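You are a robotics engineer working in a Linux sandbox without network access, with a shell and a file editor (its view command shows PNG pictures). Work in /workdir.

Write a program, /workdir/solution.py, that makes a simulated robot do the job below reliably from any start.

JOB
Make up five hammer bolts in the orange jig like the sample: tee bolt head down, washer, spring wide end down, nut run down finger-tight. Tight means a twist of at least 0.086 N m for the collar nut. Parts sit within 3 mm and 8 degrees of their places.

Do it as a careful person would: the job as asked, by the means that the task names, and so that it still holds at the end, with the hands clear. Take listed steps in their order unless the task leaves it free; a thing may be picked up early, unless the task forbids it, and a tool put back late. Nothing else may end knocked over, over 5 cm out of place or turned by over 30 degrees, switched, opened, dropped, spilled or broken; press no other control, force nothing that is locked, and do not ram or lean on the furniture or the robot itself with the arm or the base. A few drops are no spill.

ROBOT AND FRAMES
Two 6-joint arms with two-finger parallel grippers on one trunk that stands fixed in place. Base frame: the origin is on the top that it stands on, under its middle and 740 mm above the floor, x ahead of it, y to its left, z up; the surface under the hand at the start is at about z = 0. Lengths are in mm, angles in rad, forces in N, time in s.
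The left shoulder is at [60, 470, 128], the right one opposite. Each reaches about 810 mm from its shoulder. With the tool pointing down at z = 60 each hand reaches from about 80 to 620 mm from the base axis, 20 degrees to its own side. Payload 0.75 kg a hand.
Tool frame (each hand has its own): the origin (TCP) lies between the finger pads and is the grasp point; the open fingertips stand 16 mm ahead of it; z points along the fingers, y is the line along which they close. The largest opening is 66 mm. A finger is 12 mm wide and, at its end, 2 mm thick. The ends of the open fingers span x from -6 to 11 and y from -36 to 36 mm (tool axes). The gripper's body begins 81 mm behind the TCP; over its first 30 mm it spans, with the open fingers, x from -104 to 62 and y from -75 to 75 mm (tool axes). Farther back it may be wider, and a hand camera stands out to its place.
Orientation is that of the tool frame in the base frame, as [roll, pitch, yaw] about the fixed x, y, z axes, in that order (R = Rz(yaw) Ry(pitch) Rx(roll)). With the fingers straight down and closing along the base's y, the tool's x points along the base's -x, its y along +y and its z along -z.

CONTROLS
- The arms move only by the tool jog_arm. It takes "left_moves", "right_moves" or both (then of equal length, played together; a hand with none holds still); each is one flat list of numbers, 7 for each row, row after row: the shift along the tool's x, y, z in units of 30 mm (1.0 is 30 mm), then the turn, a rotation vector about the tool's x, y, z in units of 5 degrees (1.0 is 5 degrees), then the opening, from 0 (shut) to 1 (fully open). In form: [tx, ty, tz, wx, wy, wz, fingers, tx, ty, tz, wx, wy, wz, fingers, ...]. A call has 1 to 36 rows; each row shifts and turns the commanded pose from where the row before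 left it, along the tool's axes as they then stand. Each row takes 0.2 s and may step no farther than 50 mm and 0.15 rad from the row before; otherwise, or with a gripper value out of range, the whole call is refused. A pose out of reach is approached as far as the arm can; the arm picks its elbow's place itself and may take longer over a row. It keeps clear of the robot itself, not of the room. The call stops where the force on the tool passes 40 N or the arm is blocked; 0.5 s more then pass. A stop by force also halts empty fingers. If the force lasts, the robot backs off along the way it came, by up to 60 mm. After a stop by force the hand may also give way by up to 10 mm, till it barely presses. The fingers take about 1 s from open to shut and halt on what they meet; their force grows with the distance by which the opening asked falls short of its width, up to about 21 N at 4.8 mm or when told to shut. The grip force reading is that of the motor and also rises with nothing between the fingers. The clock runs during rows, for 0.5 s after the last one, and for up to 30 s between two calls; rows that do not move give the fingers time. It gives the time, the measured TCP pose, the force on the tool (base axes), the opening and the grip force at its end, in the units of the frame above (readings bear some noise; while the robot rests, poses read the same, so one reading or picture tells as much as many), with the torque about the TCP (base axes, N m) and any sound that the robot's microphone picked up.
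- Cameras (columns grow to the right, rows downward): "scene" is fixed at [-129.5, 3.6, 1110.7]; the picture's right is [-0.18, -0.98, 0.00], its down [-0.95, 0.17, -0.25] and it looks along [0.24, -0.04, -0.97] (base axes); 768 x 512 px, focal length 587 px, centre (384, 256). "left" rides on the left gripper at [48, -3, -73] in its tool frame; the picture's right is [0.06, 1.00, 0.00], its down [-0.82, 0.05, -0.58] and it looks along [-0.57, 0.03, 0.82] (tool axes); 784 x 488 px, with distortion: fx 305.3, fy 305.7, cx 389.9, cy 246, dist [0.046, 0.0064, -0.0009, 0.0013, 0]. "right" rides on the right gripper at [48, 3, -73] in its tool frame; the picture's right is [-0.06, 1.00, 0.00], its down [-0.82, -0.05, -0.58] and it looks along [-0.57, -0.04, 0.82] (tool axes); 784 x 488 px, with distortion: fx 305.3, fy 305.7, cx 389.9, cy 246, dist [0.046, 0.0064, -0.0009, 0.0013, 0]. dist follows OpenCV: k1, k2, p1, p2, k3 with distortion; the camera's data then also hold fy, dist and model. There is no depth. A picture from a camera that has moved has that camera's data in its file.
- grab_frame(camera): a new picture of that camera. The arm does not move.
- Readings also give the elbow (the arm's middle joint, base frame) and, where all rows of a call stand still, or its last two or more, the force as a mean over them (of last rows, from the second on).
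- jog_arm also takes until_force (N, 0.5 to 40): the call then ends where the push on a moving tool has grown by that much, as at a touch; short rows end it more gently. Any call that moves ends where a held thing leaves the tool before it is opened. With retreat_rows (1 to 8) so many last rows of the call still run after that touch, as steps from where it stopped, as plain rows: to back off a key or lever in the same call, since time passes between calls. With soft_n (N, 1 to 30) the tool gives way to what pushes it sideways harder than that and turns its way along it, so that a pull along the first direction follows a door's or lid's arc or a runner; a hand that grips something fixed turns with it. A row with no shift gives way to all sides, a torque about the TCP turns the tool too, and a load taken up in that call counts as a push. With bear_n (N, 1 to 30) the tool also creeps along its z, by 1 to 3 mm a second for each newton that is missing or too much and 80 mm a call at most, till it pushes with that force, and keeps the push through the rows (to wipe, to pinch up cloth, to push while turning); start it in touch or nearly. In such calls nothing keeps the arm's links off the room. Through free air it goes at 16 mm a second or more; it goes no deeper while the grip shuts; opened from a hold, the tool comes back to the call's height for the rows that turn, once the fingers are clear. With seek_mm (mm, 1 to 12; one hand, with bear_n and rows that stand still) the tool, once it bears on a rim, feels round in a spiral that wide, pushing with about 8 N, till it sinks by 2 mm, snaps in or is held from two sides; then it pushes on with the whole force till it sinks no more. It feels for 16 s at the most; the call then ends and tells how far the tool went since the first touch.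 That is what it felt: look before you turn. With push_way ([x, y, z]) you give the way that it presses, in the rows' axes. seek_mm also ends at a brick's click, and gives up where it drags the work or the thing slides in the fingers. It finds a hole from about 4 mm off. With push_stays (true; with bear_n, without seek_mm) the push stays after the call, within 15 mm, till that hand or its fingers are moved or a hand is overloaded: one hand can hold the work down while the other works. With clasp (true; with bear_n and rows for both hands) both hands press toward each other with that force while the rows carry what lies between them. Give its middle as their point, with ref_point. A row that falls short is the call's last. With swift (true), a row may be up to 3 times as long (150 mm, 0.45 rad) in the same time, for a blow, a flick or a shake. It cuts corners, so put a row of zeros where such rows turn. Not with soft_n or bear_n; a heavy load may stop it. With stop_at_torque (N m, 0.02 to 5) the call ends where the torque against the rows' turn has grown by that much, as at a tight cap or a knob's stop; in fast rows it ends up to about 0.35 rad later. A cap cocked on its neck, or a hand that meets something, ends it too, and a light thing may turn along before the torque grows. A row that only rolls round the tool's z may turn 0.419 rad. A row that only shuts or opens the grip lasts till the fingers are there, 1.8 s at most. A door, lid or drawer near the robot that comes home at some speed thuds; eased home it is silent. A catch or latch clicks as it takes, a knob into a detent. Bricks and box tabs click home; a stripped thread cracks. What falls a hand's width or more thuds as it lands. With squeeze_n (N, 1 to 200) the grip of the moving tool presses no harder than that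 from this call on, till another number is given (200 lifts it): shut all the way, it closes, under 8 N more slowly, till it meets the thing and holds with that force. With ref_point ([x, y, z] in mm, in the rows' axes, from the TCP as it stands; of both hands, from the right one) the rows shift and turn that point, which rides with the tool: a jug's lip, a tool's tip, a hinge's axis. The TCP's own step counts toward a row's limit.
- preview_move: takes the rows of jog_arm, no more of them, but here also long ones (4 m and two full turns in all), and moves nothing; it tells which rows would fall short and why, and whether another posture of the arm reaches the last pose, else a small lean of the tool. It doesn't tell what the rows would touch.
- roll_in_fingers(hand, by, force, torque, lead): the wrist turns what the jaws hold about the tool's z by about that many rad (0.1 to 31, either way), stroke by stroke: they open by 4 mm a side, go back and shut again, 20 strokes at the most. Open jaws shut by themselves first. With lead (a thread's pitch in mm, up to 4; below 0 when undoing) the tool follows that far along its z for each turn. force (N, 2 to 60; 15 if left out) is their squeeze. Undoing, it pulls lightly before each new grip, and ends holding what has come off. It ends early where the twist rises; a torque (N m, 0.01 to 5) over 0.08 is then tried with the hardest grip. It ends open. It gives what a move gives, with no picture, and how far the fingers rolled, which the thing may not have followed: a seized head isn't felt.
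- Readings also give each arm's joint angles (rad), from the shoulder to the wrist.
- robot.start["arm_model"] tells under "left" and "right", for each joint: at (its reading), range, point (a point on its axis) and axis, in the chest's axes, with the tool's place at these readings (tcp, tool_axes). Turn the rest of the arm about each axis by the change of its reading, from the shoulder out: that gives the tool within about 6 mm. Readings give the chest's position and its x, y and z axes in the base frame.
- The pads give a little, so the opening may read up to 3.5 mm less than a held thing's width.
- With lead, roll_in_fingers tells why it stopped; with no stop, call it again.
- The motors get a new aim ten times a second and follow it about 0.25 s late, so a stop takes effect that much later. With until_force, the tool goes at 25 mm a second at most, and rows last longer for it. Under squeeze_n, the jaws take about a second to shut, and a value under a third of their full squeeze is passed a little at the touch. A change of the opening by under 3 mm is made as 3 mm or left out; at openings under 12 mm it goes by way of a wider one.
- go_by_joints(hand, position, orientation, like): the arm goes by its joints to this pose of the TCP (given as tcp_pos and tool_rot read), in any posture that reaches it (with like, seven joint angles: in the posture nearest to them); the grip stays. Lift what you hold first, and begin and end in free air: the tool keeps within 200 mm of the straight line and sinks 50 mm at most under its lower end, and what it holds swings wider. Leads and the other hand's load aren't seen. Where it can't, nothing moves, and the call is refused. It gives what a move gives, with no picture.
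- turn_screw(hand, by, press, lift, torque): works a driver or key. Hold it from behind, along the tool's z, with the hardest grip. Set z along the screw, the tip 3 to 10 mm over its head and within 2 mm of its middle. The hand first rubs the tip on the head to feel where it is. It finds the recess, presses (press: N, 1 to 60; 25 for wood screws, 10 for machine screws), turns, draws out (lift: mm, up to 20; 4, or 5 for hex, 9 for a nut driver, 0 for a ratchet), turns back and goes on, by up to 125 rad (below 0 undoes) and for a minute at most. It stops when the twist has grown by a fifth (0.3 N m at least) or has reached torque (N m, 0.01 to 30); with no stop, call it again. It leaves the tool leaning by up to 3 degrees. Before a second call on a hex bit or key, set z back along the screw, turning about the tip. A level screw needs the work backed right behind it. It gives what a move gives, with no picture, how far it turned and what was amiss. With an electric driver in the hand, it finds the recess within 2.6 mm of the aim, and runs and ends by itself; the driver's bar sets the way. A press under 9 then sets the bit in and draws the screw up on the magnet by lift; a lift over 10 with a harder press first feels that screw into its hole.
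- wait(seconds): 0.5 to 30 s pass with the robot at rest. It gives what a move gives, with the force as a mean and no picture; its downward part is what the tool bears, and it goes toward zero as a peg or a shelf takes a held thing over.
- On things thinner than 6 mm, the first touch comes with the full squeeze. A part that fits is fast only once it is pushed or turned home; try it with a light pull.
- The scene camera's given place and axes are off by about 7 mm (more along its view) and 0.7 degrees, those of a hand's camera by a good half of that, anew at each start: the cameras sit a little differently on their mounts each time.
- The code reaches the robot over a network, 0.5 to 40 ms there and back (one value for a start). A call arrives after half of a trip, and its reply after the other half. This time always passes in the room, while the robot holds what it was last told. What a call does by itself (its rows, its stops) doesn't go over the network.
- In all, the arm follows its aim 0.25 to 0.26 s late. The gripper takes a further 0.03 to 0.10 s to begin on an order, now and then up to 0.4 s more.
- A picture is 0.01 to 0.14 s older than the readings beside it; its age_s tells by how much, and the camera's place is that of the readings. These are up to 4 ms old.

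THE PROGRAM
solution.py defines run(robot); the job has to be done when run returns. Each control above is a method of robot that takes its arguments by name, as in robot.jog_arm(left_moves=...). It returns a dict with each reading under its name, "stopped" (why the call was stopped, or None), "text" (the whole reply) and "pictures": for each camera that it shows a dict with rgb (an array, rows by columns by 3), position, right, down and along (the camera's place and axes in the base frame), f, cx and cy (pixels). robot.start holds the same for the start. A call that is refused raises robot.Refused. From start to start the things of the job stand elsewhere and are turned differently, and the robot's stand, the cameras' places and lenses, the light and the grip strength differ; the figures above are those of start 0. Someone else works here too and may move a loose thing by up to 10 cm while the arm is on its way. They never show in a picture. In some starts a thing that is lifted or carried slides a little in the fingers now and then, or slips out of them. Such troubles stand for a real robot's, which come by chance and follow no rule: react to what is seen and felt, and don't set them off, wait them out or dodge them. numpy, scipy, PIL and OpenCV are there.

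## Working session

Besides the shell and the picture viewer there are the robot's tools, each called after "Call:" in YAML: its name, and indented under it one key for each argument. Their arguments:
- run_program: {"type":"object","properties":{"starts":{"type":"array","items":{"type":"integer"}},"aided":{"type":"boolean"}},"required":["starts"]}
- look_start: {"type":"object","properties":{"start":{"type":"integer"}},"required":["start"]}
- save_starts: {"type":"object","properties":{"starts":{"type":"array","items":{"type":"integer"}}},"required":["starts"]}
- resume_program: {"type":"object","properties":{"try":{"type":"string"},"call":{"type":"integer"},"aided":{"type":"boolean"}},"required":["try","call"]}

Start 0 reads:
clock: 0.0
left_tcp_pos: [303.4, 183.6, 250.1]
left_tool_rot: [3.135, -0.007, 3.14]
left_wrist_force: [-0.7, -0.3, 0.5]
left_torque: [-0.02, -0.01, 0.02]
left_gripper_width: 66.0
left_grasp_force: 0.2
left_joint angles: [0.866, 0.065, 0.0, 1.417, 0.0, 1.669, 0.864]
left_elbow: [111.1, 410.0, 424.0]
right_tcp_pos: [328.2, -133.3, 217.0]
right_tool_rot: [-3.132, -0.007, -3.14]
right_wrist_force: [0.1, -0.8, 1.4]
right_torque: [-0.04, 0.01, -0.01]
right_gripper_width: 66.0
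right_grasp_force: 0.0
right_joint angles: [0.899, 0.255, 0.0, 1.271, 0.0, 1.628, 0.897]
right_elbow: [142.9, -366.1, 403.0]
chest position: [0.1, -0.2, 127.9]
chest axes: [[1.0, 0.0, 0.0], [0.0, 1.0, 0.0], [0.0, 0.0, 1.0]]
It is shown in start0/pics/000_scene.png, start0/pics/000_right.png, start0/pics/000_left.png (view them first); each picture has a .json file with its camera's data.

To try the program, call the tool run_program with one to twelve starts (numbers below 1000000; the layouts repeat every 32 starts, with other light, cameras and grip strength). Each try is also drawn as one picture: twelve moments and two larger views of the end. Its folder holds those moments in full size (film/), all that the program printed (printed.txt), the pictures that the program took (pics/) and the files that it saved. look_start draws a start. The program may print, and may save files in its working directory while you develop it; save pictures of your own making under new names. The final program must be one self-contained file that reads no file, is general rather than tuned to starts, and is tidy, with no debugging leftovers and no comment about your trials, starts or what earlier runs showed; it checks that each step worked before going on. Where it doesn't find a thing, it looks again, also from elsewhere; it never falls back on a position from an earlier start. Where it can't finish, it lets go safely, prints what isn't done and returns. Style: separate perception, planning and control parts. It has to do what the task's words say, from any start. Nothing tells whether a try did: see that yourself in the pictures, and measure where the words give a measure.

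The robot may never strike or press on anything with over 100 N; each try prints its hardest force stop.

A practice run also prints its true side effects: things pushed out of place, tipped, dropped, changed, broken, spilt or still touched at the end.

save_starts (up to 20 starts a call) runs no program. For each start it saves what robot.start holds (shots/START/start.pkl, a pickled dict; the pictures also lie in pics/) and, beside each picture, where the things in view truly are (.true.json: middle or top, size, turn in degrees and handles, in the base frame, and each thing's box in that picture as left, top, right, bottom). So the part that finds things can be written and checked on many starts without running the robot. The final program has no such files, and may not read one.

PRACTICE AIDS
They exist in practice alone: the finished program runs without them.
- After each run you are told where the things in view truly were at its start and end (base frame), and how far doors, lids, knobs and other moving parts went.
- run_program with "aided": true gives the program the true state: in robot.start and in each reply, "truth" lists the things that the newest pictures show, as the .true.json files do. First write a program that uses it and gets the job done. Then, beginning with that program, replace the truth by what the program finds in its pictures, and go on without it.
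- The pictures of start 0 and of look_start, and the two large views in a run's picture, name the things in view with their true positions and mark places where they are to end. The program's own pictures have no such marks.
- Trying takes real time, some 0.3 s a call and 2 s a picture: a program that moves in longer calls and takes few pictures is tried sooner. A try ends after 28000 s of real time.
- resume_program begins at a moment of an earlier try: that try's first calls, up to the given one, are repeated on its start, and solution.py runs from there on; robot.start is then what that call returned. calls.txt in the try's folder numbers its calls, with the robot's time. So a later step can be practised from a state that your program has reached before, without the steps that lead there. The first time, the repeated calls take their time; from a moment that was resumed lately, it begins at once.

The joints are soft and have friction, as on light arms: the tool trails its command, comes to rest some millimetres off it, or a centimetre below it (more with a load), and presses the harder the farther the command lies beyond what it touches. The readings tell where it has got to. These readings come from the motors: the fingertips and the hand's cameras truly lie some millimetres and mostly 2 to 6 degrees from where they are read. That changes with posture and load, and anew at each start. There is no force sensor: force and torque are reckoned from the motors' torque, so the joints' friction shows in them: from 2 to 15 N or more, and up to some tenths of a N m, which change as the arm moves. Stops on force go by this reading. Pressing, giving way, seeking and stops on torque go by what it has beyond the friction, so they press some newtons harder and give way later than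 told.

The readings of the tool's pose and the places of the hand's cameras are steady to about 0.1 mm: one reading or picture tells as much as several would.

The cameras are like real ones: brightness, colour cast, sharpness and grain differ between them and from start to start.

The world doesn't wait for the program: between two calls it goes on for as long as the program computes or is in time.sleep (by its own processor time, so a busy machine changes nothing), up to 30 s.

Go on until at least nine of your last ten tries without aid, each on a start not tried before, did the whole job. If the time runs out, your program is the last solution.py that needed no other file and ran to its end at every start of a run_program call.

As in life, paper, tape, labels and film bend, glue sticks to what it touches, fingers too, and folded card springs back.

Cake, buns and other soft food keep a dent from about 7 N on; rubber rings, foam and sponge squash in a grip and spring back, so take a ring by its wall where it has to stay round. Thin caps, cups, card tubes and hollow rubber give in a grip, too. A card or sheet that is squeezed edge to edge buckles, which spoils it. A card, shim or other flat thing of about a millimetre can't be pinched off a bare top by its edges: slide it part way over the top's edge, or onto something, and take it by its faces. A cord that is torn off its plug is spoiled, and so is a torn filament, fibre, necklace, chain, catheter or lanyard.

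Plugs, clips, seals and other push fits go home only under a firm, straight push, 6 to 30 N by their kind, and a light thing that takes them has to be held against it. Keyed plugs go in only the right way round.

```bash
cd /workdir; ls -laR . | head -60; cat start0/pics/*.json | head -150; nproc; free -g; python3 --version
```

```text
.:
total 16
drwxr-xr-x  4 agent agent 4096 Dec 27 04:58 .
drwxr-xr-x 22 root  root  4096 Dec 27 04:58 ..
drwxr-xr-x  2 agent agent 4096 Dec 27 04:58 pics
drwxr-xr-x  3 agent agent 4096 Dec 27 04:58 start0

./pics:
total 8
drwxr-xr-x 2 agent agent 4096 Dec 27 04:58 .
drwxr-xr-x 4 agent agent 4096 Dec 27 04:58 ..

./start0:
total 12
drwxr-xr-x 3 agent agent 4096 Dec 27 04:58 .
drwxr-xr-x 4 agent agent 4096 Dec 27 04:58 ..
drwxr-xr-x 2 agent agent 4096 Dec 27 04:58 pics

./start0/pics:
total 1460
drwxr-xr-x 2 agent agent   4096 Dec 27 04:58 .
drwxr-xr-x 3 agent agent   4096 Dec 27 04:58 ..
-rw-r--r-- 1 agent agent    269 Jan  1  1970 000_left.json
-rw-r--r-- 1 agent agent 453708 Jan  1  1970 000_left.png
-rw-r--r-- 1 agent agent    274 Jan  1  1970 000_right.json
-rw-r--r-- 1 agent agent 443013 Jan  1  1970 000_right.png
-rw-r--r-- 1 agent agent    195 Jan  1  1970 000_scene.json
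-rw-r--r-- 1 agent agent 572813 Jan  1  1970 000_scene.png
{"position": [256.4, 180.0, 324.2], "right": [-0.0586, 0.9983, 0.008], "down": [0.8197, 0.0436, 0.5712], "along": [0.5699, 0.04, -0.8208], "f": 305.3, "cx": 389.9, "cy": 246.0, "fy": 305.7, "dist": [0.046, 0.0064, -0.0009, 0.0013, 0], "model": "radial", "age_s": 0.021}{"position": [280.7, -130.1, 291.0], "right": [0.058, 0.9982, -0.0094], "down": [0.8202, -0.0423, 0.5706], "along": [0.5692, -0.0408, -0.8212], "f": 305.3, "cx": 389.9, "cy": 246.0, "fy": 305.7, "dist": [0.046, 0.0064, -0.0009, 0.0013, 0], "model": "radial", "age_s": 0.021}{"position": [-129.5, 3.6, 1110.7], "right": [-0.1779, -0.984, 0.0], "down": [-0.9532, 0.1724, -0.2485], "along": [0.2445, -0.0442, -0.9686], "f": 587.3, "cx": 384.0, "cy": 256.0, "age_s": 0.084}2
               total        used        free      shared  buff/cache   available
Mem:               3           0           3           0           0           3
Swap:              0           0           0
Python 3.13.15
```

View /workdir/start0/pics/000_scene.png

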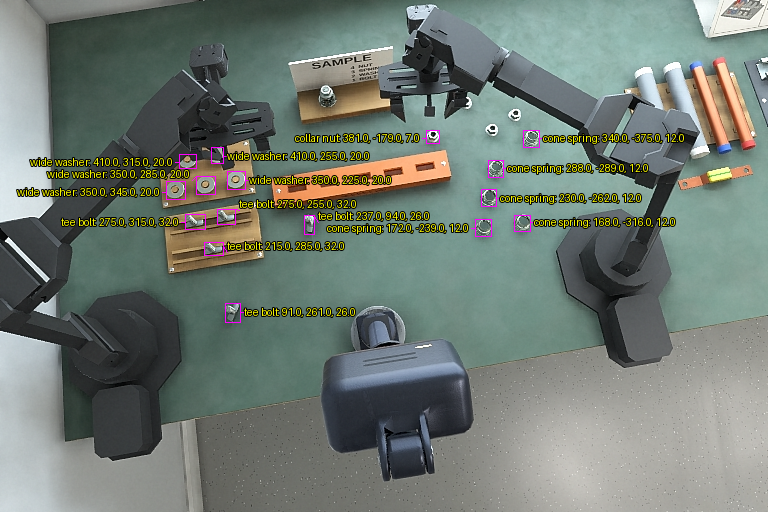

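View /workdir/start0/pics/000_right.png

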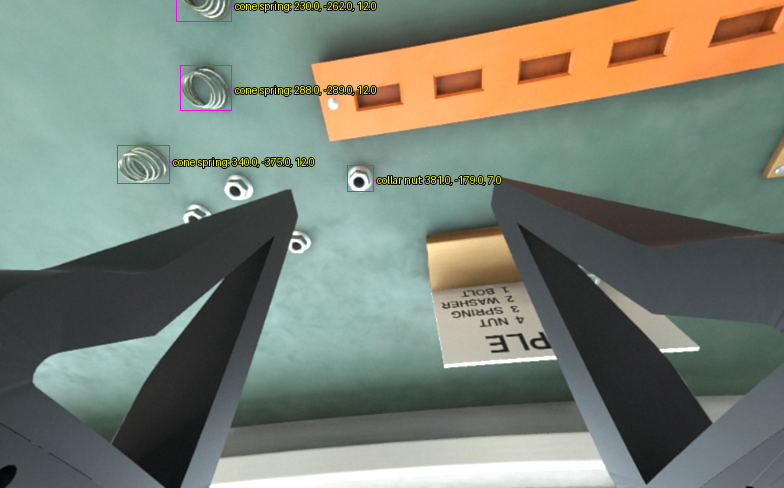

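View /workdir/start0/pics/000_left.png

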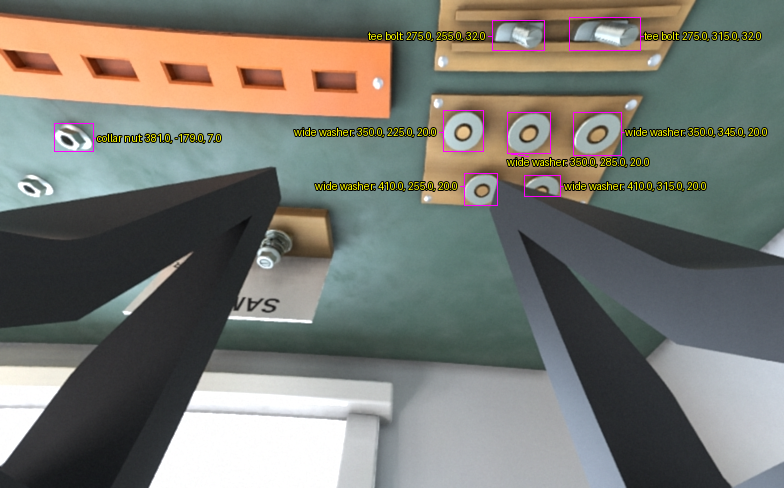

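Call:
save_starts:
  starts: [0,1,2,3,4,5,6,7,8,9,10,11,12,13,14,15]

```text
shots/0: start.pkl, pics/000_scene.true.json, pics/000_right.true.json, pics/000_left.true.json
shots/1: start.pkl, pics/000_scene.true.json, pics/000_right.true.json, pics/000_left.true.json
shots/2: start.pkl, pics/000_scene.true.json, pics/000_right.true.json, pics/000_left.true.json
shots/3: start.pkl, pics/000_scene.true.json, pics/000_right.true.json, pics/000_left.true.json
shots/4: start.pkl, pics/000_scene.true.json, pics/000_right.true.json, pics/000_left.true.json
shots/5: start.pkl, pics/000_scene.true.json, pics/000_right.true.json, pics/000_left.true.json
shots/6: start.pkl, pics/000_scene.true.json, pics/000_right.true.json, pics/000_left.true.json
shots/7: start.pkl, pics/000_scene.true.json, pics/000_right.true.json, pics/000_left.true.json
shots/8: start.pkl, pics/000_scene.true.json, pics/000_right.true.json, pics/000_left.true.json
shots/9: start.pkl, pics/000_scene.true.json, pics/000_right.true.json, pics/000_left.true.json
shots/10: start.pkl, pics/000_scene.true.json, pics/000_right.true.json, pics/000_left.true.json
shots/11: start.pkl, pics/000_scene.true.json, pics/000_right.true.json, pics/000_left.true.json
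shots/12: start.pkl, pics/000_scene.true.json, pics/000_right.true.json, pics/000_left.true.json
shots/13: start.pkl, pics/000_scene.true.json, pics/000_right.true.json, pics/000_left.true.json
shots/14: start.pkl, pics/000_scene.true.json, pics/000_right.true.json, pics/000_left.true.json
shots/15: start.pkl, pics/000_scene.true.json, pics/000_right.true.json, pics/000_left.true.json
```

Call:
look_start:
  start: 1

```text
clock: 0.0
left_tcp_pos: [306.5, 178.4, 291.1]
left_tool_rot: [3.131, -0.009, -3.141]
left_wrist_force: [0.4, 0.0, -0.9]
left_torque: [0.01, -0.04, -0.01]
left_gripper_width: 65.9
left_grasp_force: 0.1
left_joint angles: [0.869, 0.113, 0.0, 1.216, 0.0, 1.826, 0.867]
left_elbow: [119.9, 398.9, 418.9]
right_tcp_pos: [326.3, -136.8, 217.9]
right_tool_rot: [-3.133, -0.007, -3.14]
right_wrist_force: [-0.2, -0.6, -0.4]
right_torque: [-0.01, 0.01, -0.01]
right_gripper_width: 65.9
right_grasp_force: 0.0
right_joint angles: [0.897, 0.239, 0.0, 1.292, 0.0, 1.623, 0.894]
right_elbow: [141.1, -368.9, 405.2]
chest position: [0.0, -0.1, 128.0]
chest axes: [[1.0, 0.0, 0.0], [0.0, 1.0, 0.0], [0.0, 0.0, 1.0]]
pictures: runs/002_start1/pics/000_scene.png, runs/002_start1/pics/000_right.png, runs/002_start1/pics/000_left.png
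```

```bash
cd /workdir; ls shots/0 shots/0/pics; cat shots/0/pics/000_scene.true.json; echo; cat shots/0/pics/000_left.true.json; echo; python3 -c "
import pickle
s=pickle.load(open('shots/0/start.pkl','rb'))
for k,v in s.items():
    if k=='pictures':
        for c,p in v.items(): print(c,{a:(b if a!='rgb' else b.shape) for a,b in p.items()})
    else: print(k,v)
"; pip list 2>/dev/null
```

```text
shots/0:
pics
start.pkl

shots/0/pics:
000_left.json
000_left.png
000_left.true.json
000_right.json
000_right.png
000_right.true.json
000_scene.json
000_scene.png
000_scene.true.json
{"time_s": 0.0, "things": [{"name": "tee bolt", "centre": [91.0, 261.0, 26.0], "size": [34.0, 12.0, 52.0], "yaw": -32.0, "tilt": 0, "foot_top_z": [0.0, 52.0], "box": [225, 303, 240, 322]}, {"name": "wide washer", "centre": [350.0, 345.0, 20.0], "size": [36.0, 36.0, 4.0], "yaw": -90.0, "tilt": 0, "foot_top_z": [18.0, 22.0], "box": [166, 181, 185, 199]}, {"name": "cone spring", "centre": [172.0, -239.0, 12.0], "size": [32.0, 32.0, 24.0], "yaw": -70.0, "tilt": 0, "foot_top_z": [0.0, 24.0], "box": [475, 219, 491, 236]}, {"name": "tee bolt", "centre": [215.0, 285.0, 32.0], "size": [34.0, 12.0, 52.0], "yaw": -90.0, "tilt": 0, "foot_top_z": [6.0, 58.0], "box": [204, 242, 223, 255]}, {"name": "wide washer", "centre": [350.0, 285.0, 20.0], "size": [36.0, 36.0, 4.0], "yaw": -90.0, "tilt": 0, "foot_top_z": [18.0, 22.0], "box": [196, 176, 215, 194]}, {"name": "cone spring", "centre": [168.0, -316.0, 12.0], "size": [32.0, 32.0, 24.0], "yaw": 15.0, "tilt": 0, "foot_top_z": [0.0, 24.0], "box": [514, 215, 530, 231]}, {"name": "tee bolt", "centre": [237.0, 94.0, 26.0], "size": [34.0, 12.0, 52.0], "yaw": 165.0, "tilt": 0, "foot_top_z": [0.0, 52.0], "box": [304, 215, 314, 234]}, {"name": "wide washer", "centre":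 [350.0, 225.0, 20.0], "size": [36.0, 36.0, 4.0], "yaw": -90.0, "tilt": 0, "foot_top_z": [18.0, 22.0], "box": [227, 171, 245, 189]}, {"name": "cone spring", "centre": [340.0, -375.0, 12.0], "size": [32.0, 32.0, 24.0], "yaw": 51.0, "tilt": 0, "foot_top_z": [0.0, 24.0], "box": [523, 130, 539, 147]}, {"name": "tee bolt", "centre": [275.0, 315.0, 32.0], "size": [34.0, 12.0, 52.0], "yaw": -90.0, "tilt": 0, "foot_top_z": [6.0, 58.0], "box": [185, 214, 205, 229]}, {"name": "wide washer", "centre": [410.0, 315.0, 20.0], "size": [36.0, 36.0, 4.0], "yaw": -90.0, "tilt": 0, "foot_top_z": [18.0, 22.0], "box": [179, 154, 196, 168]}, {"name": "cone spring", "centre": [288.0, -289.0, 12.0], "size": [32.0, 32.0, 24.0], "yaw": 147.0, "tilt": 0, "foot_top_z": [0.0, 24.0], "box": [488, 160, 503, 177]}, {"name": "tee bolt", "centre": [275.0, 255.0, 32.0], "size": [34.0, 12.0, 52.0], "yaw": -90.0, "tilt": 0, "foot_top_z": [6.0, 58.0], "box": [217, 209, 235, 224]}, {"name": "wide washer", "centre": [410.0, 255.0, 20.0], "size": [36.0, 36.0, 4.0], "yaw": -90.0, "tilt": 0, "foot_top_z": [18.0, 22.0], "box": [211, 147, 223, 163]}, {"name": "cone spring", "centre": [230.0, -262.0, 12.0], "size": [32.0, 32.0, 24.0], "yaw": -172.0, "tilt": 0, "foot_top_z": [0.0, 24.0], "box": [481, 189, 496, 206]}, {"name": "collar nut", "centre": [381.0, -179.0, 7.0], "size": [26.0, 26.0, 13.0], "yaw": 128.0, "tilt": 0, "foot_top_z": [0.0, 13.0], "box": [426, 130, 439, 143]}]}
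{"time_s": 0.0, "things": [{"name": "tee bolt", "centre": [91.0, 261.0, 26.0], "size": [34.0, 12.0, 52.0], "yaw": -32.0, "tilt": 0, "foot_top_z": [0.0, 52.0]}, {"name": "wide washer", "centre": [350.0, 345.0, 20.0], "size": [36.0, 36.0, 4.0], "yaw": -90.0, "tilt": 0, "foot_top_z": [18.0, 22.0], "box": [573, 112, 621, 155]}, {"name": "cone spring", "centre": [172.0, -239.0, 12.0], "size": [32.0, 32.0, 24.0], "yaw": -70.0, "tilt": 0, "foot_top_z": [0.0, 24.0]}, {"name": "tee bolt", "centre": [215.0, 285.0, 32.0], "size": [34.0, 12.0, 52.0], "yaw": -90.0, "tilt": 0, "foot_top_z": [6.0, 58.0]}, {"name": "wide washer", "centre": [350.0, 285.0, 20.0], "size": [36.0, 36.0, 4.0], "yaw": -90.0, "tilt": 0, "foot_top_z": [18.0, 22.0], "box": [507, 112, 550, 153]}, {"name": "cone spring", "centre": [168.0, -316.0, 12.0], "size": [32.0, 32.0, 24.0], "yaw": 15.0, "tilt": 0, "foot_top_z": [0.0, 24.0]}, {"name": "tee bolt", "centre": [237.0, 94.0, 26.0], "size": [34.0, 12.0, 52.0], "yaw": 165.0, "tilt": 0, "foot_top_z": [0.0, 52.0]}, {"name": "wide washer", "centre": [350.0, 225.0, 20.0], "size": [36.0, 36.0, 4.0], "yaw": -90.0, "tilt": 0, "foot_top_z": [18.0, 22.0], "box": [443, 110, 483, 151]}, {"name": "cone spring", "centre": [340.0, -375.0, 12.0], "size": [32.0, 32.0, 24.0], "yaw": 51.0, "tilt": 0, "foot_top_z": [0.0, 24.0]}, {"name": "tee bolt", "centre": [275.0, 315.0, 32.0], "size": [34.0, 12.0, 52.0], "yaw": -90.0, "tilt": 0, "foot_top_z": [6.0, 58.0], "box": [569, 17, 640, 50]}, {"name": "wide washer", "centre": [410.0, 315.0, 20.0], "size": [36.0, 36.0, 4.0], "yaw": -90.0, "tilt": 0, "foot_top_z": [18.0, 22.0], "box": [524, 175, 560, 196]}, {"name": "cone spring", "centre": [288.0, -289.0, 12.0], "size": [32.0, 32.0, 24.0], "yaw": 147.0, "tilt": 0, "foot_top_z": [0.0, 24.0]},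 {"name": "tee bolt", "centre": [275.0, 255.0, 32.0], "size": [34.0, 12.0, 52.0], "yaw": -90.0, "tilt": 0, "foot_top_z": [6.0, 58.0], "box": [492, 20, 544, 50]}, {"name": "wide washer", "centre": [410.0, 255.0, 20.0], "size": [36.0, 36.0, 4.0], "yaw": -90.0, "tilt": 0, "foot_top_z": [18.0, 22.0], "box": [464, 173, 497, 205]}, {"name": "cone spring", "centre": [230.0, -262.0, 12.0], "size": [32.0, 32.0, 24.0], "yaw": -172.0, "tilt": 0, "foot_top_z": [0.0, 24.0]}, {"name": "collar nut", "centre": [381.0, -179.0, 7.0], "size": [26.0, 26.0, 13.0], "yaw": 128.0, "tilt": 0, "foot_top_z": [0.0, 13.0], "box": [54, 123, 93, 151]}]}
stopped None
text clock: 0.0
left_tcp_pos: [303.4, 183.6, 250.1]
left_tool_rot: [3.135, -0.007, 3.14]
left_wrist_force: [-0.7, -0.3, 0.5]
left_torque: [-0.02, -0.01, 0.02]
left_gripper_width: 66.0
left_grasp_force: 0.2
left_joint angles: [0.866, 0.065, 0.0, 1.417, 0.0, 1.669, 0.864]
left_elbow: [111.1, 410.0, 424.0]
right_tcp_pos: [328.2, -133.3, 217.0]
right_tool_rot: [-3.132, -0.007, -3.14]
right_wrist_force: [0.1, -0.8, 1.4]
right_torque: [-0.04, 0.01, -0.01]
right_gripper_width: 66.0
right_grasp_force: 0.0
right_joint angles: [0.899, 0.255, 0.0, 1.271, 0.0, 1.628, 0.897]
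right_elbow: [142.9, -366.1, 403.0]
chest position: [0.1, -0.2, 127.9]
chest axes: [[1.0, 0.0, 0.0], [0.0, 1.0, 0.0], [0.0, 0.0, 1.0]]
clock 0.0
left_tcp_pos [303.4, 183.6, 250.1]
left_tool_rot [3.135, -0.007, 3.14]
left_wrist_force [-0.7, -0.3, 0.5]
left_torque [-0.02, -0.01, 0.02]
left_gripper_width 66.0
left_grasp_force 0.2
left_joint angles [0.866, 0.065, 0.0, 1.417, 0.0, 1.669, 0.864]
left_elbow [111.1, 410.0, 424.0]
right_tcp_pos [328.2, -133.3, 217.0]
right_tool_rot [-3.132, -0.007, -3.14]
right_wrist_force [0.1, -0.8, 1.4]
right_torque [-0.04, 0.01, -0.01]
right_gripper_width 66.0
right_grasp_force 0.0
right_joint angles [0.899, 0.255, 0.0, 1.271, 0.0, 1.628, 0.897]
right_elbow [142.9, -366.1, 403.0]
chest position [0.1, -0.2, 127.9]
chest axes [[1.0, 0.0, 0.0], [0.0, 1.0, 0.0], [0.0, 0.0, 1.0]]
scene {'position': array([-129.5,    3.6, 1110.7]), 'right': array([-0.1779, -0.984 ,  0.    ]), 'down': array([-0.9532,  0.1724, -0.2485]), 'along': array([ 0.2445, -0.0442, -0.9686]), 'f': 587.3, 'cx': 384.0, 'cy': 256.0, 'age_s': 0.084, 'rgb': (512, 768, 3)}
right {'position': array([ 280.7, -130.1,  291. ]), 'right': array([ 0.058 ,  0.9982, -0.0094]), 'down': array([ 0.8202, -0.0423,  0.5706]), 'along': array([ 0.5692, -0.0408, -0.8212]), 'f': 305.3, 'cx': 389.9, 'cy': 246.0, 'fy': 305.7, 'dist': array([ 0.046 ,  0.0064, -0.0009,  0.0013,  0.    ]), 'model': 'radial', 'age_s': 0.021, 'rgb': (488, 784, 3)}
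left {'position': array([256.4, 180. , 324.2]), 'right': array([-0.0586,  0.9983,  0.008 ]), 'down': array([0.8197, 0.0436, 0.5712]), 'along': array([ 0.5699,  0.04  , -0.8208]), 'f': 305.3, 'cx': 389.9, 'cy': 246.0, 'fy': 305.7, 'dist': array([ 0.046 ,  0.0064, -0.0009,  0.0013,  0.    ]), 'model': 'radial', 'age_s': 0.021, 'rgb': (488, 784, 3)}
arm_model {'left': {'at': [0.86621, 0.06528, 0.0, 1.41738, 0.0007, 1.66906, 0.86376], 'range': [[-3.05433, 3.05433], [-1.81514, 1.22173], [0.0, 0.0], [0.03491, 3.10669], [-3.05433, 3.05433], [-1.8326, 2.19911], [-3.05433, 3.05433]], 'point': [[60.0, 470.0, -48.0], [60.0, 470.0, 0.0], [60.0, 470.0, 0.0], [111.2, 409.8, 295.5], [240.2, 258.0, 313.1], [304.7, 182.1, 321.9], [304.0, 182.9, 217.2]], 'axis': [[0.0, 0.0, -1.0], [0.7619, 0.6477, 0.0], [0.0, 0.0, 0.0], [0.7619, 0.6477, 0.0], [-0.6452, 0.7589, -0.088], [0.7619, 0.6477, -0.0006], [0.0071, -0.0073, 0.9999]], 'slides': [False, False, False, False, False, False, False], 'tcp': [303.4, 183.6, 122.2], 'tool_axes': [[-1.0, 0.0016, 0.0063], [0.0017, 1.0, 0.0073], [-0.0063, 0.0073, -1.0]]}, 'right': {'at': [0.8985, 0.25429, 0.0, 1.2713, 0.00017, 1.62804, 0.89658], 'range': [[-3.05433, 3.05433], [-1.81514, 1.22173], [0.0, 0.0], [0.03491, 3.10669], [-3.05433, 3.05433], [-1.8326, 2.19911], [-3.05433, 3.05433]], 'point': [[60.0, -470.0, -48.0], [60.0, -470.0, 0.0], [60.0, -470.0, 0.0], [142.9, -365.9, 275.4], [267.3, -209.5, 284.4], [329.6, -131.4, 288.9], [328.8, -132.4, 184.2]], 'axis': [[0.0, 0.0, 1.0], [-0.7824, 0.6228, 0.0], [0.0, 0.0, 0.0], [-0.7824, 0.6228, 0.0], [0.6222, 0.7816, 0.0451], [-0.7824, 0.6228, 0.0001], [-0.0076, -0.0094, -0.9999]], 'slides': [False, False, False, False, False, False, False], 'tcp': [328.1, -133.2, 89.2], 'tool_axes': [[-1.0, -0.0011, 0.0068], [-0.0012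, 1.0, -0.0094], [-0.0068, -0.0094, -0.9999]]}}
```

View /workdir/runs/002_start1/pics/000_scene.png

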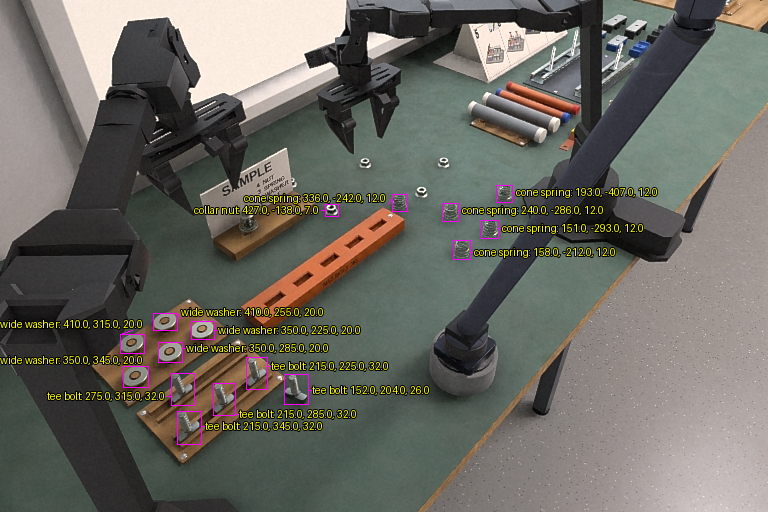

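```bash
cd /workdir; mkdir -p tmp; cat > tmp/mont.py <<'EOF'
import pickle, numpy as np, cv2, json, sys
def mont(ims, cols, scale=1.0):
    ims=[cv2.resize(i,None,fx=scale,fy=scale,interpolation=cv2.INTER_AREA) if scale!=1 else i for i in ims]
    h=max(i.shape[0] for i in ims); w=max(i.shape[1] for i in ims)
    rows=(len(ims)+cols-1)//cols
    M=np.zeros((rows*h,cols*w,3),np.uint8)
    for k,i in enumerate(ims):
        r,c=divmod(k,cols); M[r*h:r*h+i.shape[0],c*w:c*w+i.shape[1]]=i
    return M
if __name__=='__main__':
    for g in range(4):
        ims=[]
        for s in range(4*g,4*g+4):
            d=pickle.load(open(f'shots/{s}/start.pkl','rb'))
            im=d['pictures']['scene']['rgb'][:,:,::-1].copy()
            cv2.putText(im,str(s),(10,30),0,1,(0,0,255),2)
            ims.append(im)
        cv2.imwrite(f'tmp/scene{g}.png',mont(ims,2))
    for s in range(16):
        d=pickle.load(open(f'shots/{s}/start.pkl','rb'))
        p=d['pictures']['scene']
        print(s,p['position'],p['along'],p['f'],p['rgb'].shape,d['left_tcp_pos'],d['right_tcp_pos'],d['pictures']['left']['f'],d['pictures']['left']['rgb'].shape,d['pictures']['left']['dist'], d['chest position'],d['arm_model']['left']['point'][0])
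EOF
python3 tmp/mont.py; python3 - <<'EOF'
import json
for s in range(16):
    t=json.load(open(f'/workdir/shots/{s}/pics/000_scene.true.json'))['things']
    print(s)
    for n in sorted(set(x['name'] for x in t)):
        print('  ',n,[(int(x['centre'][0]),int(x['centre'][1]),int(x['centre'][2]),int(x['yaw']),x['tilt']) for x in t if x['name']==n], set(tuple(x['size']) for x in t if x['name']==n))
EOF
```

```text
0 [-129.5    3.6 1110.7] [ 0.2445 -0.0442 -0.9686] 587.3 (512, 768, 3) [303.4, 183.6, 250.1] [328.2, -133.3, 217.0] 305.3 (488, 784, 3) [ 0.046   0.0064 -0.0009  0.0013  0.    ] [0.1, -0.2, 127.9] [60.0, 470.0, -48.0]
1 [-282.   472.8  750.9] [ 0.4845 -0.5466 -0.683 ] 595.1 (512, 768, 3) [306.5, 178.4, 291.1] [326.3, -136.8, 217.9] 305.3 (488, 784, 3) [ 0.046   0.0064 -0.0009  0.0013  0.    ] [0.0, -0.1, 128.0] [60.0, 470.0, -48.0]
2 [-311.5 -693.5  698.7] [ 0.4753  0.6723 -0.5675] 624.3 (512, 768, 3) [341.9, 94.2, 216.9] [325.4, -140.2, 217.5] 305.3 (488, 784, 3) [ 0.046   0.0064 -0.0009  0.0013  0.    ] [-0.2, -0.1, 127.9] [60.0, 470.0, -48.0]
3 [-345.6 -618.5  639.1] [ 0.5706  0.6154 -0.5437] 577.5 (512, 768, 3) [364.7, 205.7, 217.9] [345.8, -76.5, 216.0] 305.3 (488, 784, 3) [ 0.046   0.0064 -0.0009  0.0013  0.    ] [0.1, -0.0, 128.0] [60.0, 470.0, -48.0]
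4 [-91.2  -5.6 642.8] [ 0.4778 -0.0392 -0.8776] 323.7 (512, 768, 3) [332.5, 124.5, 244.1] [328.4, -132.1, 216.8] 305.3 (488, 784, 3) [ 0.046   0.0064 -0.0009  0.0013  0.    ] [0.0, 0.1, 128.0] [60.0, 470.0, -48.0]
5 [-141.7  141.2 1028.2] [ 0.2122 -0.1536 -0.9651] 550.2 (512, 768, 3) [296.7, 194.7, 272.0] [347.9, -67.6, 216.6] 305.3 (488, 784, 3) [ 0.046   0.0064 -0.0009  0.0013  0.    ] [0.1, -0.1, 127.9] [60.0, 470.0, -48.0]
6 [-142.6  424.1  935.9] [ 0.2581 -0.4076 -0.8759] 620.2 (512, 768, 3) [376.8, 182.0, 217.1] [338.4, -103.8, 216.6] 305.3 (488, 784, 3) [ 0.046   0.0064 -0.0009  0.0013  0.    ] [0.0, 0.1, 128.0] [60.0, 470.0, -48.0]
7 [ -26.7 -813.   767.9] [ 0.2095  0.7459 -0.6323] 627.3 (512, 768, 3) [371.6, 192.1, 217.7] [329.7, -129.3, 245.1] 305.3 (488, 784, 3) [ 0.046   0.0064 -0.0009  0.0013  0.    ] [0.2, -0.2, 128.0] [60.0, 470.0, -48.0]
8 [ -259.2 -1013.8   795. ] [ 0.3521  0.7812 -0.5155] 703.4 (512, 768, 3) [303.2, 184.0, 270.1] [279.6, -77.8, 256.8] 305.3 (488, 784, 3) [ 0.046   0.0064 -0.0009  0.0013  0.    ] [0.0, 0.0, 128.2] [60.0, 470.0, -48.0]
9 [ -61.4 -104.1 1089.5] [ 0.2047  0.0945 -0.9742] 574.1 (512, 768, 3) [378.2, 179.0, 217.6] [333.0, -120.2, 248.3] 305.3 (488, 784, 3) [ 0.046   0.0064 -0.0009  0.0013  0.    ] [0.1, 0.0, 127.9] [60.0, 470.0, -48.0]
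10 [-242.  -629.9  768.5] [ 0.5273  0.5692 -0.6308] 638.5 (512, 768, 3) [263.1, 376.4, 347.5] [396.4, -469.5, 205.1] 305.3 (488, 784, 3) [ 0.046   0.0064 -0.0009  0.0013  0.    ] [-0.0, 0.1, 128.2] [60.0, 470.0, -48.0]
11 [-310.6  431.2  860.3] [ 0.4001 -0.4195 -0.8148] 615.0 (512, 768, 3) [345.1, 237.1, 256.4] [276.9, -88.0, 273.4] 305.3 (488, 784, 3) [ 0.046   0.0064 -0.0009  0.0013  0.    ] [0.0, -0.2, 127.9] [60.0, 470.0, -48.0]
12 [-256.8 -696.2  640.3] [ 0.4919  0.6876 -0.5341] 668.0 (512, 768, 3) [362.0, 210.1, 217.5] [334.4, -116.7, 237.2] 305.3 (488, 784, 3) [ 0.046   0.0064 -0.0009  0.0013  0.    ] [0.0, -0.0, 128.1] [60.0, 470.0, -48.0]
13 [ -96.1  123.  1076.8] [ 0.2107 -0.0112 -0.9775] 535.8 (512, 768, 3) [292.7, 299.8, 333.5] [289.7, -1.7, 215.7] 305.3 (488, 784, 3) [ 0.046   0.0064 -0.0009  0.0013  0.    ] [0.1, -0.1, 127.9] [60.0, 470.0, -48.0]
14 [-436.9 -718.2  439.8] [ 0.6145  0.7264 -0.3077] 615.8 (512, 768, 3) [313.3, 166.9, 279.1] [345.1, -78.8, 215.7] 305.3 (488, 784, 3) [ 0.046   0.0064 -0.0009  0.0013  0.    ] [-0.1, 0.0, 128.0] [60.0, 470.0, -48.0]
15 [ -430.9 -1272.   1029.8] [ 0.4083  0.748  -0.5233] 703.4 (512, 768, 3) [301.0, 188.0, 294.9] [285.1, -53.4, 263.0] 305.3 (488, 784, 3) [ 0.046   0.0064 -0.0009  0.0013  0.    ] [-0.0, -0.0, 128.0] [60.0, 470.0, -48.0]
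0
   collar nut [(381, -179, 7, 128, 0)] {(26.0, 26.0, 13.0)}
   cone spring [(172, -239, 12, -70, 0), (168, -316, 12, 15, 0), (340, -375, 12, 51, 0), (288, -289, 12, 147, 0), (230, -262, 12, -172, 0)] {(32.0, 32.0, 24.0)}
   tee bolt [(91, 261, 26, -32, 0), (215, 285, 32, -90, 0), (237, 94, 26, 165, 0), (275, 315, 32, -90, 0), (275, 255, 32, -90, 0)] {(34.0, 12.0, 52.0)}
   wide washer [(350, 345, 20, -90, 0), (350, 285, 20, -90, 0), (350, 225, 20, -90, 0), (410, 315, 20, -90, 0), (410, 255, 20, -90, 0)] {(36.0, 36.0, 4.0)}
1
   collar nut [(427, -138, 7, -94, 0)] {(26.0, 26.0, 13.0)}
   cone spring [(158, -212, 12, -68, 0), (151, -293, 12, 4, 0), (193, -407, 12, 20, 0), (240, -286, 12, 129, 0), (336, -242, 12, -166, 0)] {(32.0, 32.0, 24.0)}
   tee bolt [(215, 345, 32, -90, 0), (215, 285, 32, -90, 0), (215, 225, 32, -90, 0), (275, 315, 32, -90, 0), (152, 204, 26, -166, 0)] {(34.0, 12.0, 52.0)}
   wide washer [(350, 345, 20, -90, 0), (350, 285, 20, -90, 0), (350, 225, 20, -90, 0), (410, 315, 20, -90, 0), (410, 255, 20, -90, 0)] {(36.0, 36.0, 4.0)}
2
   collar nut [(408, -213, 7, -105, 0)] {(26.0, 26.0, 13.0)}
   cone spring [(112, -48, 12, 110, 0), (234, -226, 12, 10, 0), (258, -433, 12, 56, 0), (329, -263, 12, 106, 0), (297, -365, 12, -161, 0)] {(32.0, 32.0, 24.0)}
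   tee bolt [(48, 290, 26, -31, 0), (244, 307, 32, -78, 0), (215, 225, 32, -90, 0), (275, 315, 32, -90, 0), (163, 96, 26, -21, 0)] {(34.0, 12.0, 52.0)}
   wide washer [(350, 345, 20, -90, 0), (350, 285, 20, -90, 0), (350, 225, 20, -90, 0), (410, 315, 20, -90, 0), (410, 255, 20, -90, 0)] {(36.0, 36.0, 4.0)}
3
   collar nut [(344, -261, 7, 98, 0), (411, -190, 7, 74, 0)] {(26.0, 26.0, 13.0)}
   cone spring [(209, -195, 12, -111, 0), (122, -322, 12, -5, 0), (331, -426, 12, 33, 0), (192, -274, 12, 111, 0), (280, -344, 12, -151, 0)] {(32.0, 32.0, 24.0)}
   tee bolt [(223, 411, 26, -150, 0), (215, 285, 32, -90, 0), (215, 225, 32, -90, 0), (275, 315, 32, -90, 0)] {(34.0, 12.0, 52.0)}
   wide washer [(350, 345, 20, -90, 0), (350, 285, 20, -90, 0), (350, 225, 20, -90, 0), (410, 315, 20, -90, 0), (410, 255, 20, -90, 0)] {(36.0, 36.0, 4.0)}
4
   collar nut [(343, -222, 7, 105, 0)] {(26.0, 26.0, 13.0)}
   cone spring [(127, -153, 12, -119, 0), (180, -310, 12, -45, 0), (235, -499, 12, 36, 0), (294, -288, 12, 132, 0), (180, -368, 12, -180, 0)] {(32.0, 32.0, 24.0)}
   tee bolt [(215, 345, 32, -90, 0), (215, 285, 32, -90, 0), (93, 145, 26, 125, 0), (106, 310, 26, 95, 0), (275, 255, 32, -90, 0)] {(34.0, 12.0, 52.0)}
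   wide washer [(350, 345, 20, -90, 0), (350, 285, 20, -90, 0), (350, 225, 20, -90, 0), (410, 315, 20, -90, 0), (410, 255, 20, -90, 0)] {(36.0, 36.0, 4.0)}
5
   collar nut [(301, -240, 7, 123, 0)] {(26.0, 26.0, 13.0)}
   cone spring [(91, -128, 12, -59, 0), (65, -323, 12, -22, 0), (163, -376, 12, 64, 0), (211, -264, 12, 149, 0), (232, -344, 12, 170, 0)] {(32.0, 32.0, 24.0)}
   tee bolt [(165, 345, 32, -90, 0), (165, 285, 32, -90, 0), (-12, 145, 26, 14, 0), (-22, 284, 26, -76, 0), (225, 255, 32, -90, 0)] {(34.0, 12.0, 52.0)}
   wide washer [(300, 345, 20, -90, 0), (300, 285, 20, -90, 0), (300, 225, 20, -90, 0), (360, 315, 20, -90, 0), (360, 255, 20, -90, 0)] {(36.0, 36.0, 4.0)}
6
   collar nut [(240, -197, 7, 108, 0)] {(26.0, 26.0, 13.0)}
   cone spring [(148, -176, 12, -84, 0), (171, -296, 12, -37, 0), (195, -372, 12, 20, 0), (376, -212, 12, 115, 0), (297, -282, 12, -169, 0)] {(32.0, 32.0, 24.0)}
   tee bolt [(215, 345, 32, -90, 0), (215, 285, 32, -90, 0), (215, 225, 32, -90, 0), (94, 319, 26, 129, 0), (62, 234, 26, -57, 0)] {(34.0, 12.0, 52.0)}
   wide washer [(350, 345, 20, -90, 0), (350, 285, 20, -90, 0), (350, 225, 20, -90, 0), (410, 315, 20, -90, 0), (410, 255, 20, -90, 0)] {(36.0, 36.0, 4.0)}
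7
   collar nut [(409, -289, 7, 99, 0)] {(26.0, 26.0, 13.0)}
   cone spring [(120, -210, 12, -115, 0), (174, -301, 12, -16, 0), (193, -364, 12, 75, 0), (234, -245, 12, 83, 0), (320, -398, 12, -138, 0)] {(32.0, 32.0, 24.0)}
   tee bolt [(1, 269, 26, 142, 0), (215, 285, 32, -90, 0), (144, 104, 26, 66, 0), (153, 239, 26, 10, 0), (275, 255, 32, -90, 0)] {(34.0, 12.0, 52.0)}
   wide washer [(350, 345, 20, -90, 0), (350, 285, 20, -90, 0), (350, 225, 20, -90, 0), (410, 315, 20, -90, 0), (410, 255, 20, -90, 0)] {(36.0, 36.0, 4.0)}
8
   collar nut [(381, -164, 7, 73, 0), (431, -320, 7, 97, 0)] {(26.0, 26.0, 13.0)}
   cone spring [(140, -175, 12, -77, 0), (145, -243, 12, -7, 0), (337, -250, 12, 87, 0), (397, -260, 12, -156, 0)] {(32.0, 32.0, 24.0)}
   tee bolt [(215, 345, 32, -90, 0), (215, 285, 32, -90, 0), (215, 225, 32, -90, 0), (57, 339, 26, 48, 0), (87, 182, 26, -71, 0)] {(34.0, 12.0, 52.0)}
   wide washer [(350, 345, 20, -90, 0), (350, 285, 20, -90, 0), (350, 225, 20, -90, 0), (410, 315, 20, -90, 0), (410, 255, 20, -90, 0)] {(36.0, 36.0, 4.0)}
9
   collar nut [(373, -198, 7, -168, 0)] {(26.0, 26.0, 13.0)}
   cone spring [(125, -155, 12, -61, 0), (137, -334, 12, -37, 0), (257, -425, 12, 26, 0), (197, -224, 12, 124, 0), (323, -314, 12, -143, 0)] {(32.0, 32.0, 24.0)}
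   tee bolt [(188, 406, 26, -15, 0), (215, 285, 32, -90, 0), (215, 225, 32, -90, 0), (275, 315, 32, -90, 0), (275, 255, 32, -90, 0)] {(34.0, 12.0, 52.0)}
   wide washer [(350, 345, 20, -90, 0), (350, 285, 20, -90, 0), (350, 225, 20, -90, 0), (410, 315, 20, -90, 0), (410, 255, 20, -90, 0)] {(36.0, 36.0, 4.0)}
10
   collar nut [(464, -94, 7, 107, 0)] {(26.0, 26.0, 13.0)}
   cone spring [(109, -147, 12, -72, 0), (178, -174, 12, -57, 0), (142, -292, 12, 30, 0), (290, -153, 12, 97, 0), (219, -248, 12, -154, 0)] {(32.0, 32.0, 24.0)}
   tee bolt [(215, 445, 32, -90, 0), (215, 385, 32, -90, 0), (69, 266, 26, -61, 0), (275, 415, 32, -90, 0), (275, 355, 32, -90, 0)] {(34.0, 12.0, 52.0)}
   wide washer [(350, 445, 20, -90, 0), (350, 385, 20, -90, 0), (350, 325, 20, -90, 0), (410, 415, 20, -90, 0), (410, 355, 20, -90, 0)] {(36.0, 36.0, 4.0)}
11
   collar nut [(164, -226, 7, 69, 0)] {(26.0, 26.0, 13.0)}
   cone spring [(90, -258, 12, -64, 0), (115, -320, 12, -20, 0), (202, -429, 12, 44, 0), (241, -328, 12, 131, 0), (173, -335, 12, 170, 0)] {(32.0, 32.0, 24.0)}
   tee bolt [(115, 345, 32, -90, 0), (115, 285, 32, -90, 0), (115, 225, 32, -90, 0), (175, 315, 32, -90, 0), (175, 255, 32, -90, 0)] {(34.0, 12.0, 52.0)}
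   wide washer [(250, 345, 20, -90, 0), (250, 285, 20, -90, 0), (250, 225, 20, -90, 0), (310, 315, 20, -90, 0), (310, 255, 20, -90, 0)] {(36.0, 36.0, 4.0)}
12
   collar nut [(192, -148, 7, 88, 0)] {(26.0, 26.0, 13.0)}
   cone spring [(68, -184, 12, -84, 0), (288, -370, 12, -16, 0), (166, -297, 12, 22, 0), (293, -244, 12, 116, 0), (106, -264, 12, 180, 0)] {(32.0, 32.0, 24.0)}
   tee bolt [(165, 345, 32, -90, 0), (165, 285, 32, -90, 0), (165, 225, 32, -90, 0), (225, 315, 32, -90, 0), (225, 255, 32, -90, 0)] {(34.0, 12.0, 52.0)}
   wide washer [(300, 345, 20, -90, 0), (300, 285, 20, -90, 0), (300, 225, 20, -90, 0), (360, 315, 20, -90, 0), (360, 255, 20, -90, 0)] {(36.0, 36.0, 4.0)}
13
   collar nut [(206, -84, 7, 111, 0)] {(26.0, 26.0, 13.0)}
   cone spring [(102, -48, 12, -89, 0), (156, -171, 12, -11, 0), (127, -252, 12, 34, 0), (386, -118, 12, 99, 0), (274, -222, 12, -141, 0)] {(32.0, 32.0, 24.0)}
   tee bolt [(215, 445, 32, -90, 0), (215, 385, 32, -90, 0), (215, 325, 32, -90, 0), (275, 415, 32, -90, 0), (30, 222, 26, 31, 0)] {(34.0, 12.0, 52.0)}
   wide washer [(350, 445, 20, -90, 0), (350, 385, 20, -90, 0), (350, 325, 20, -90, 0), (410, 415, 20, -90, 0), (410, 355, 20, -90, 0)] {(36.0, 36.0, 4.0)}
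14
   collar nut [(422, -128, 7, 92, 0)] {(26.0, 26.0, 13.0)}
   cone spring [(151, -149, 12, -127, 0), (341, -237, 12, 9, 0), (126, -260, 12, 78, 0), (236, -245, 12, 97, 0), (333, -400, 12, -171, 0)] {(32.0, 32.0, 24.0)}
   tee bolt [(62, 264, 26, 80, 0), (215, 285, 32, -90, 0), (215, 225, 32, -90, 0), (275, 315, 32, -90, 0), (9, 134, 26, -116, 0)] {(34.0, 12.0, 52.0)}
   wide washer [(350, 345, 20, -90, 0), (350, 285, 20, -90, 0), (350, 225, 20, -90, 0), (410, 315, 20, -90, 0), (410, 255, 20, -90, 0)] {(36.0, 36.0, 4.0)}
15
   collar nut [(459, -264, 7, 96, 0)] {(26.0, 26.0, 13.0)}
   cone spring [(120, -260, 12, -54, 0), (208, -218, 12, 8, 0), (189, -315, 12, 61, 0), (395, -194, 12, 91, 0), (271, -231, 12, -171, 0)] {(32.0, 32.0, 24.0)}
   tee bolt [(265, 417, 26, -22, 0), (215, 285, 32, -90, 0), (215, 225, 32, -90, 0), (275, 315, 32, -90, 0), (275, 255, 32, -90, 0)] {(34.0, 12.0, 52.0)}
   wide washer [(350, 345, 20, -90, 0), (350, 285, 20, -90, 0), (350, 225, 20, -90, 0), (410, 315, 20, -90, 0), (410, 255, 20, -90, 0)] {(36.0, 36.0, 4.0)}
```

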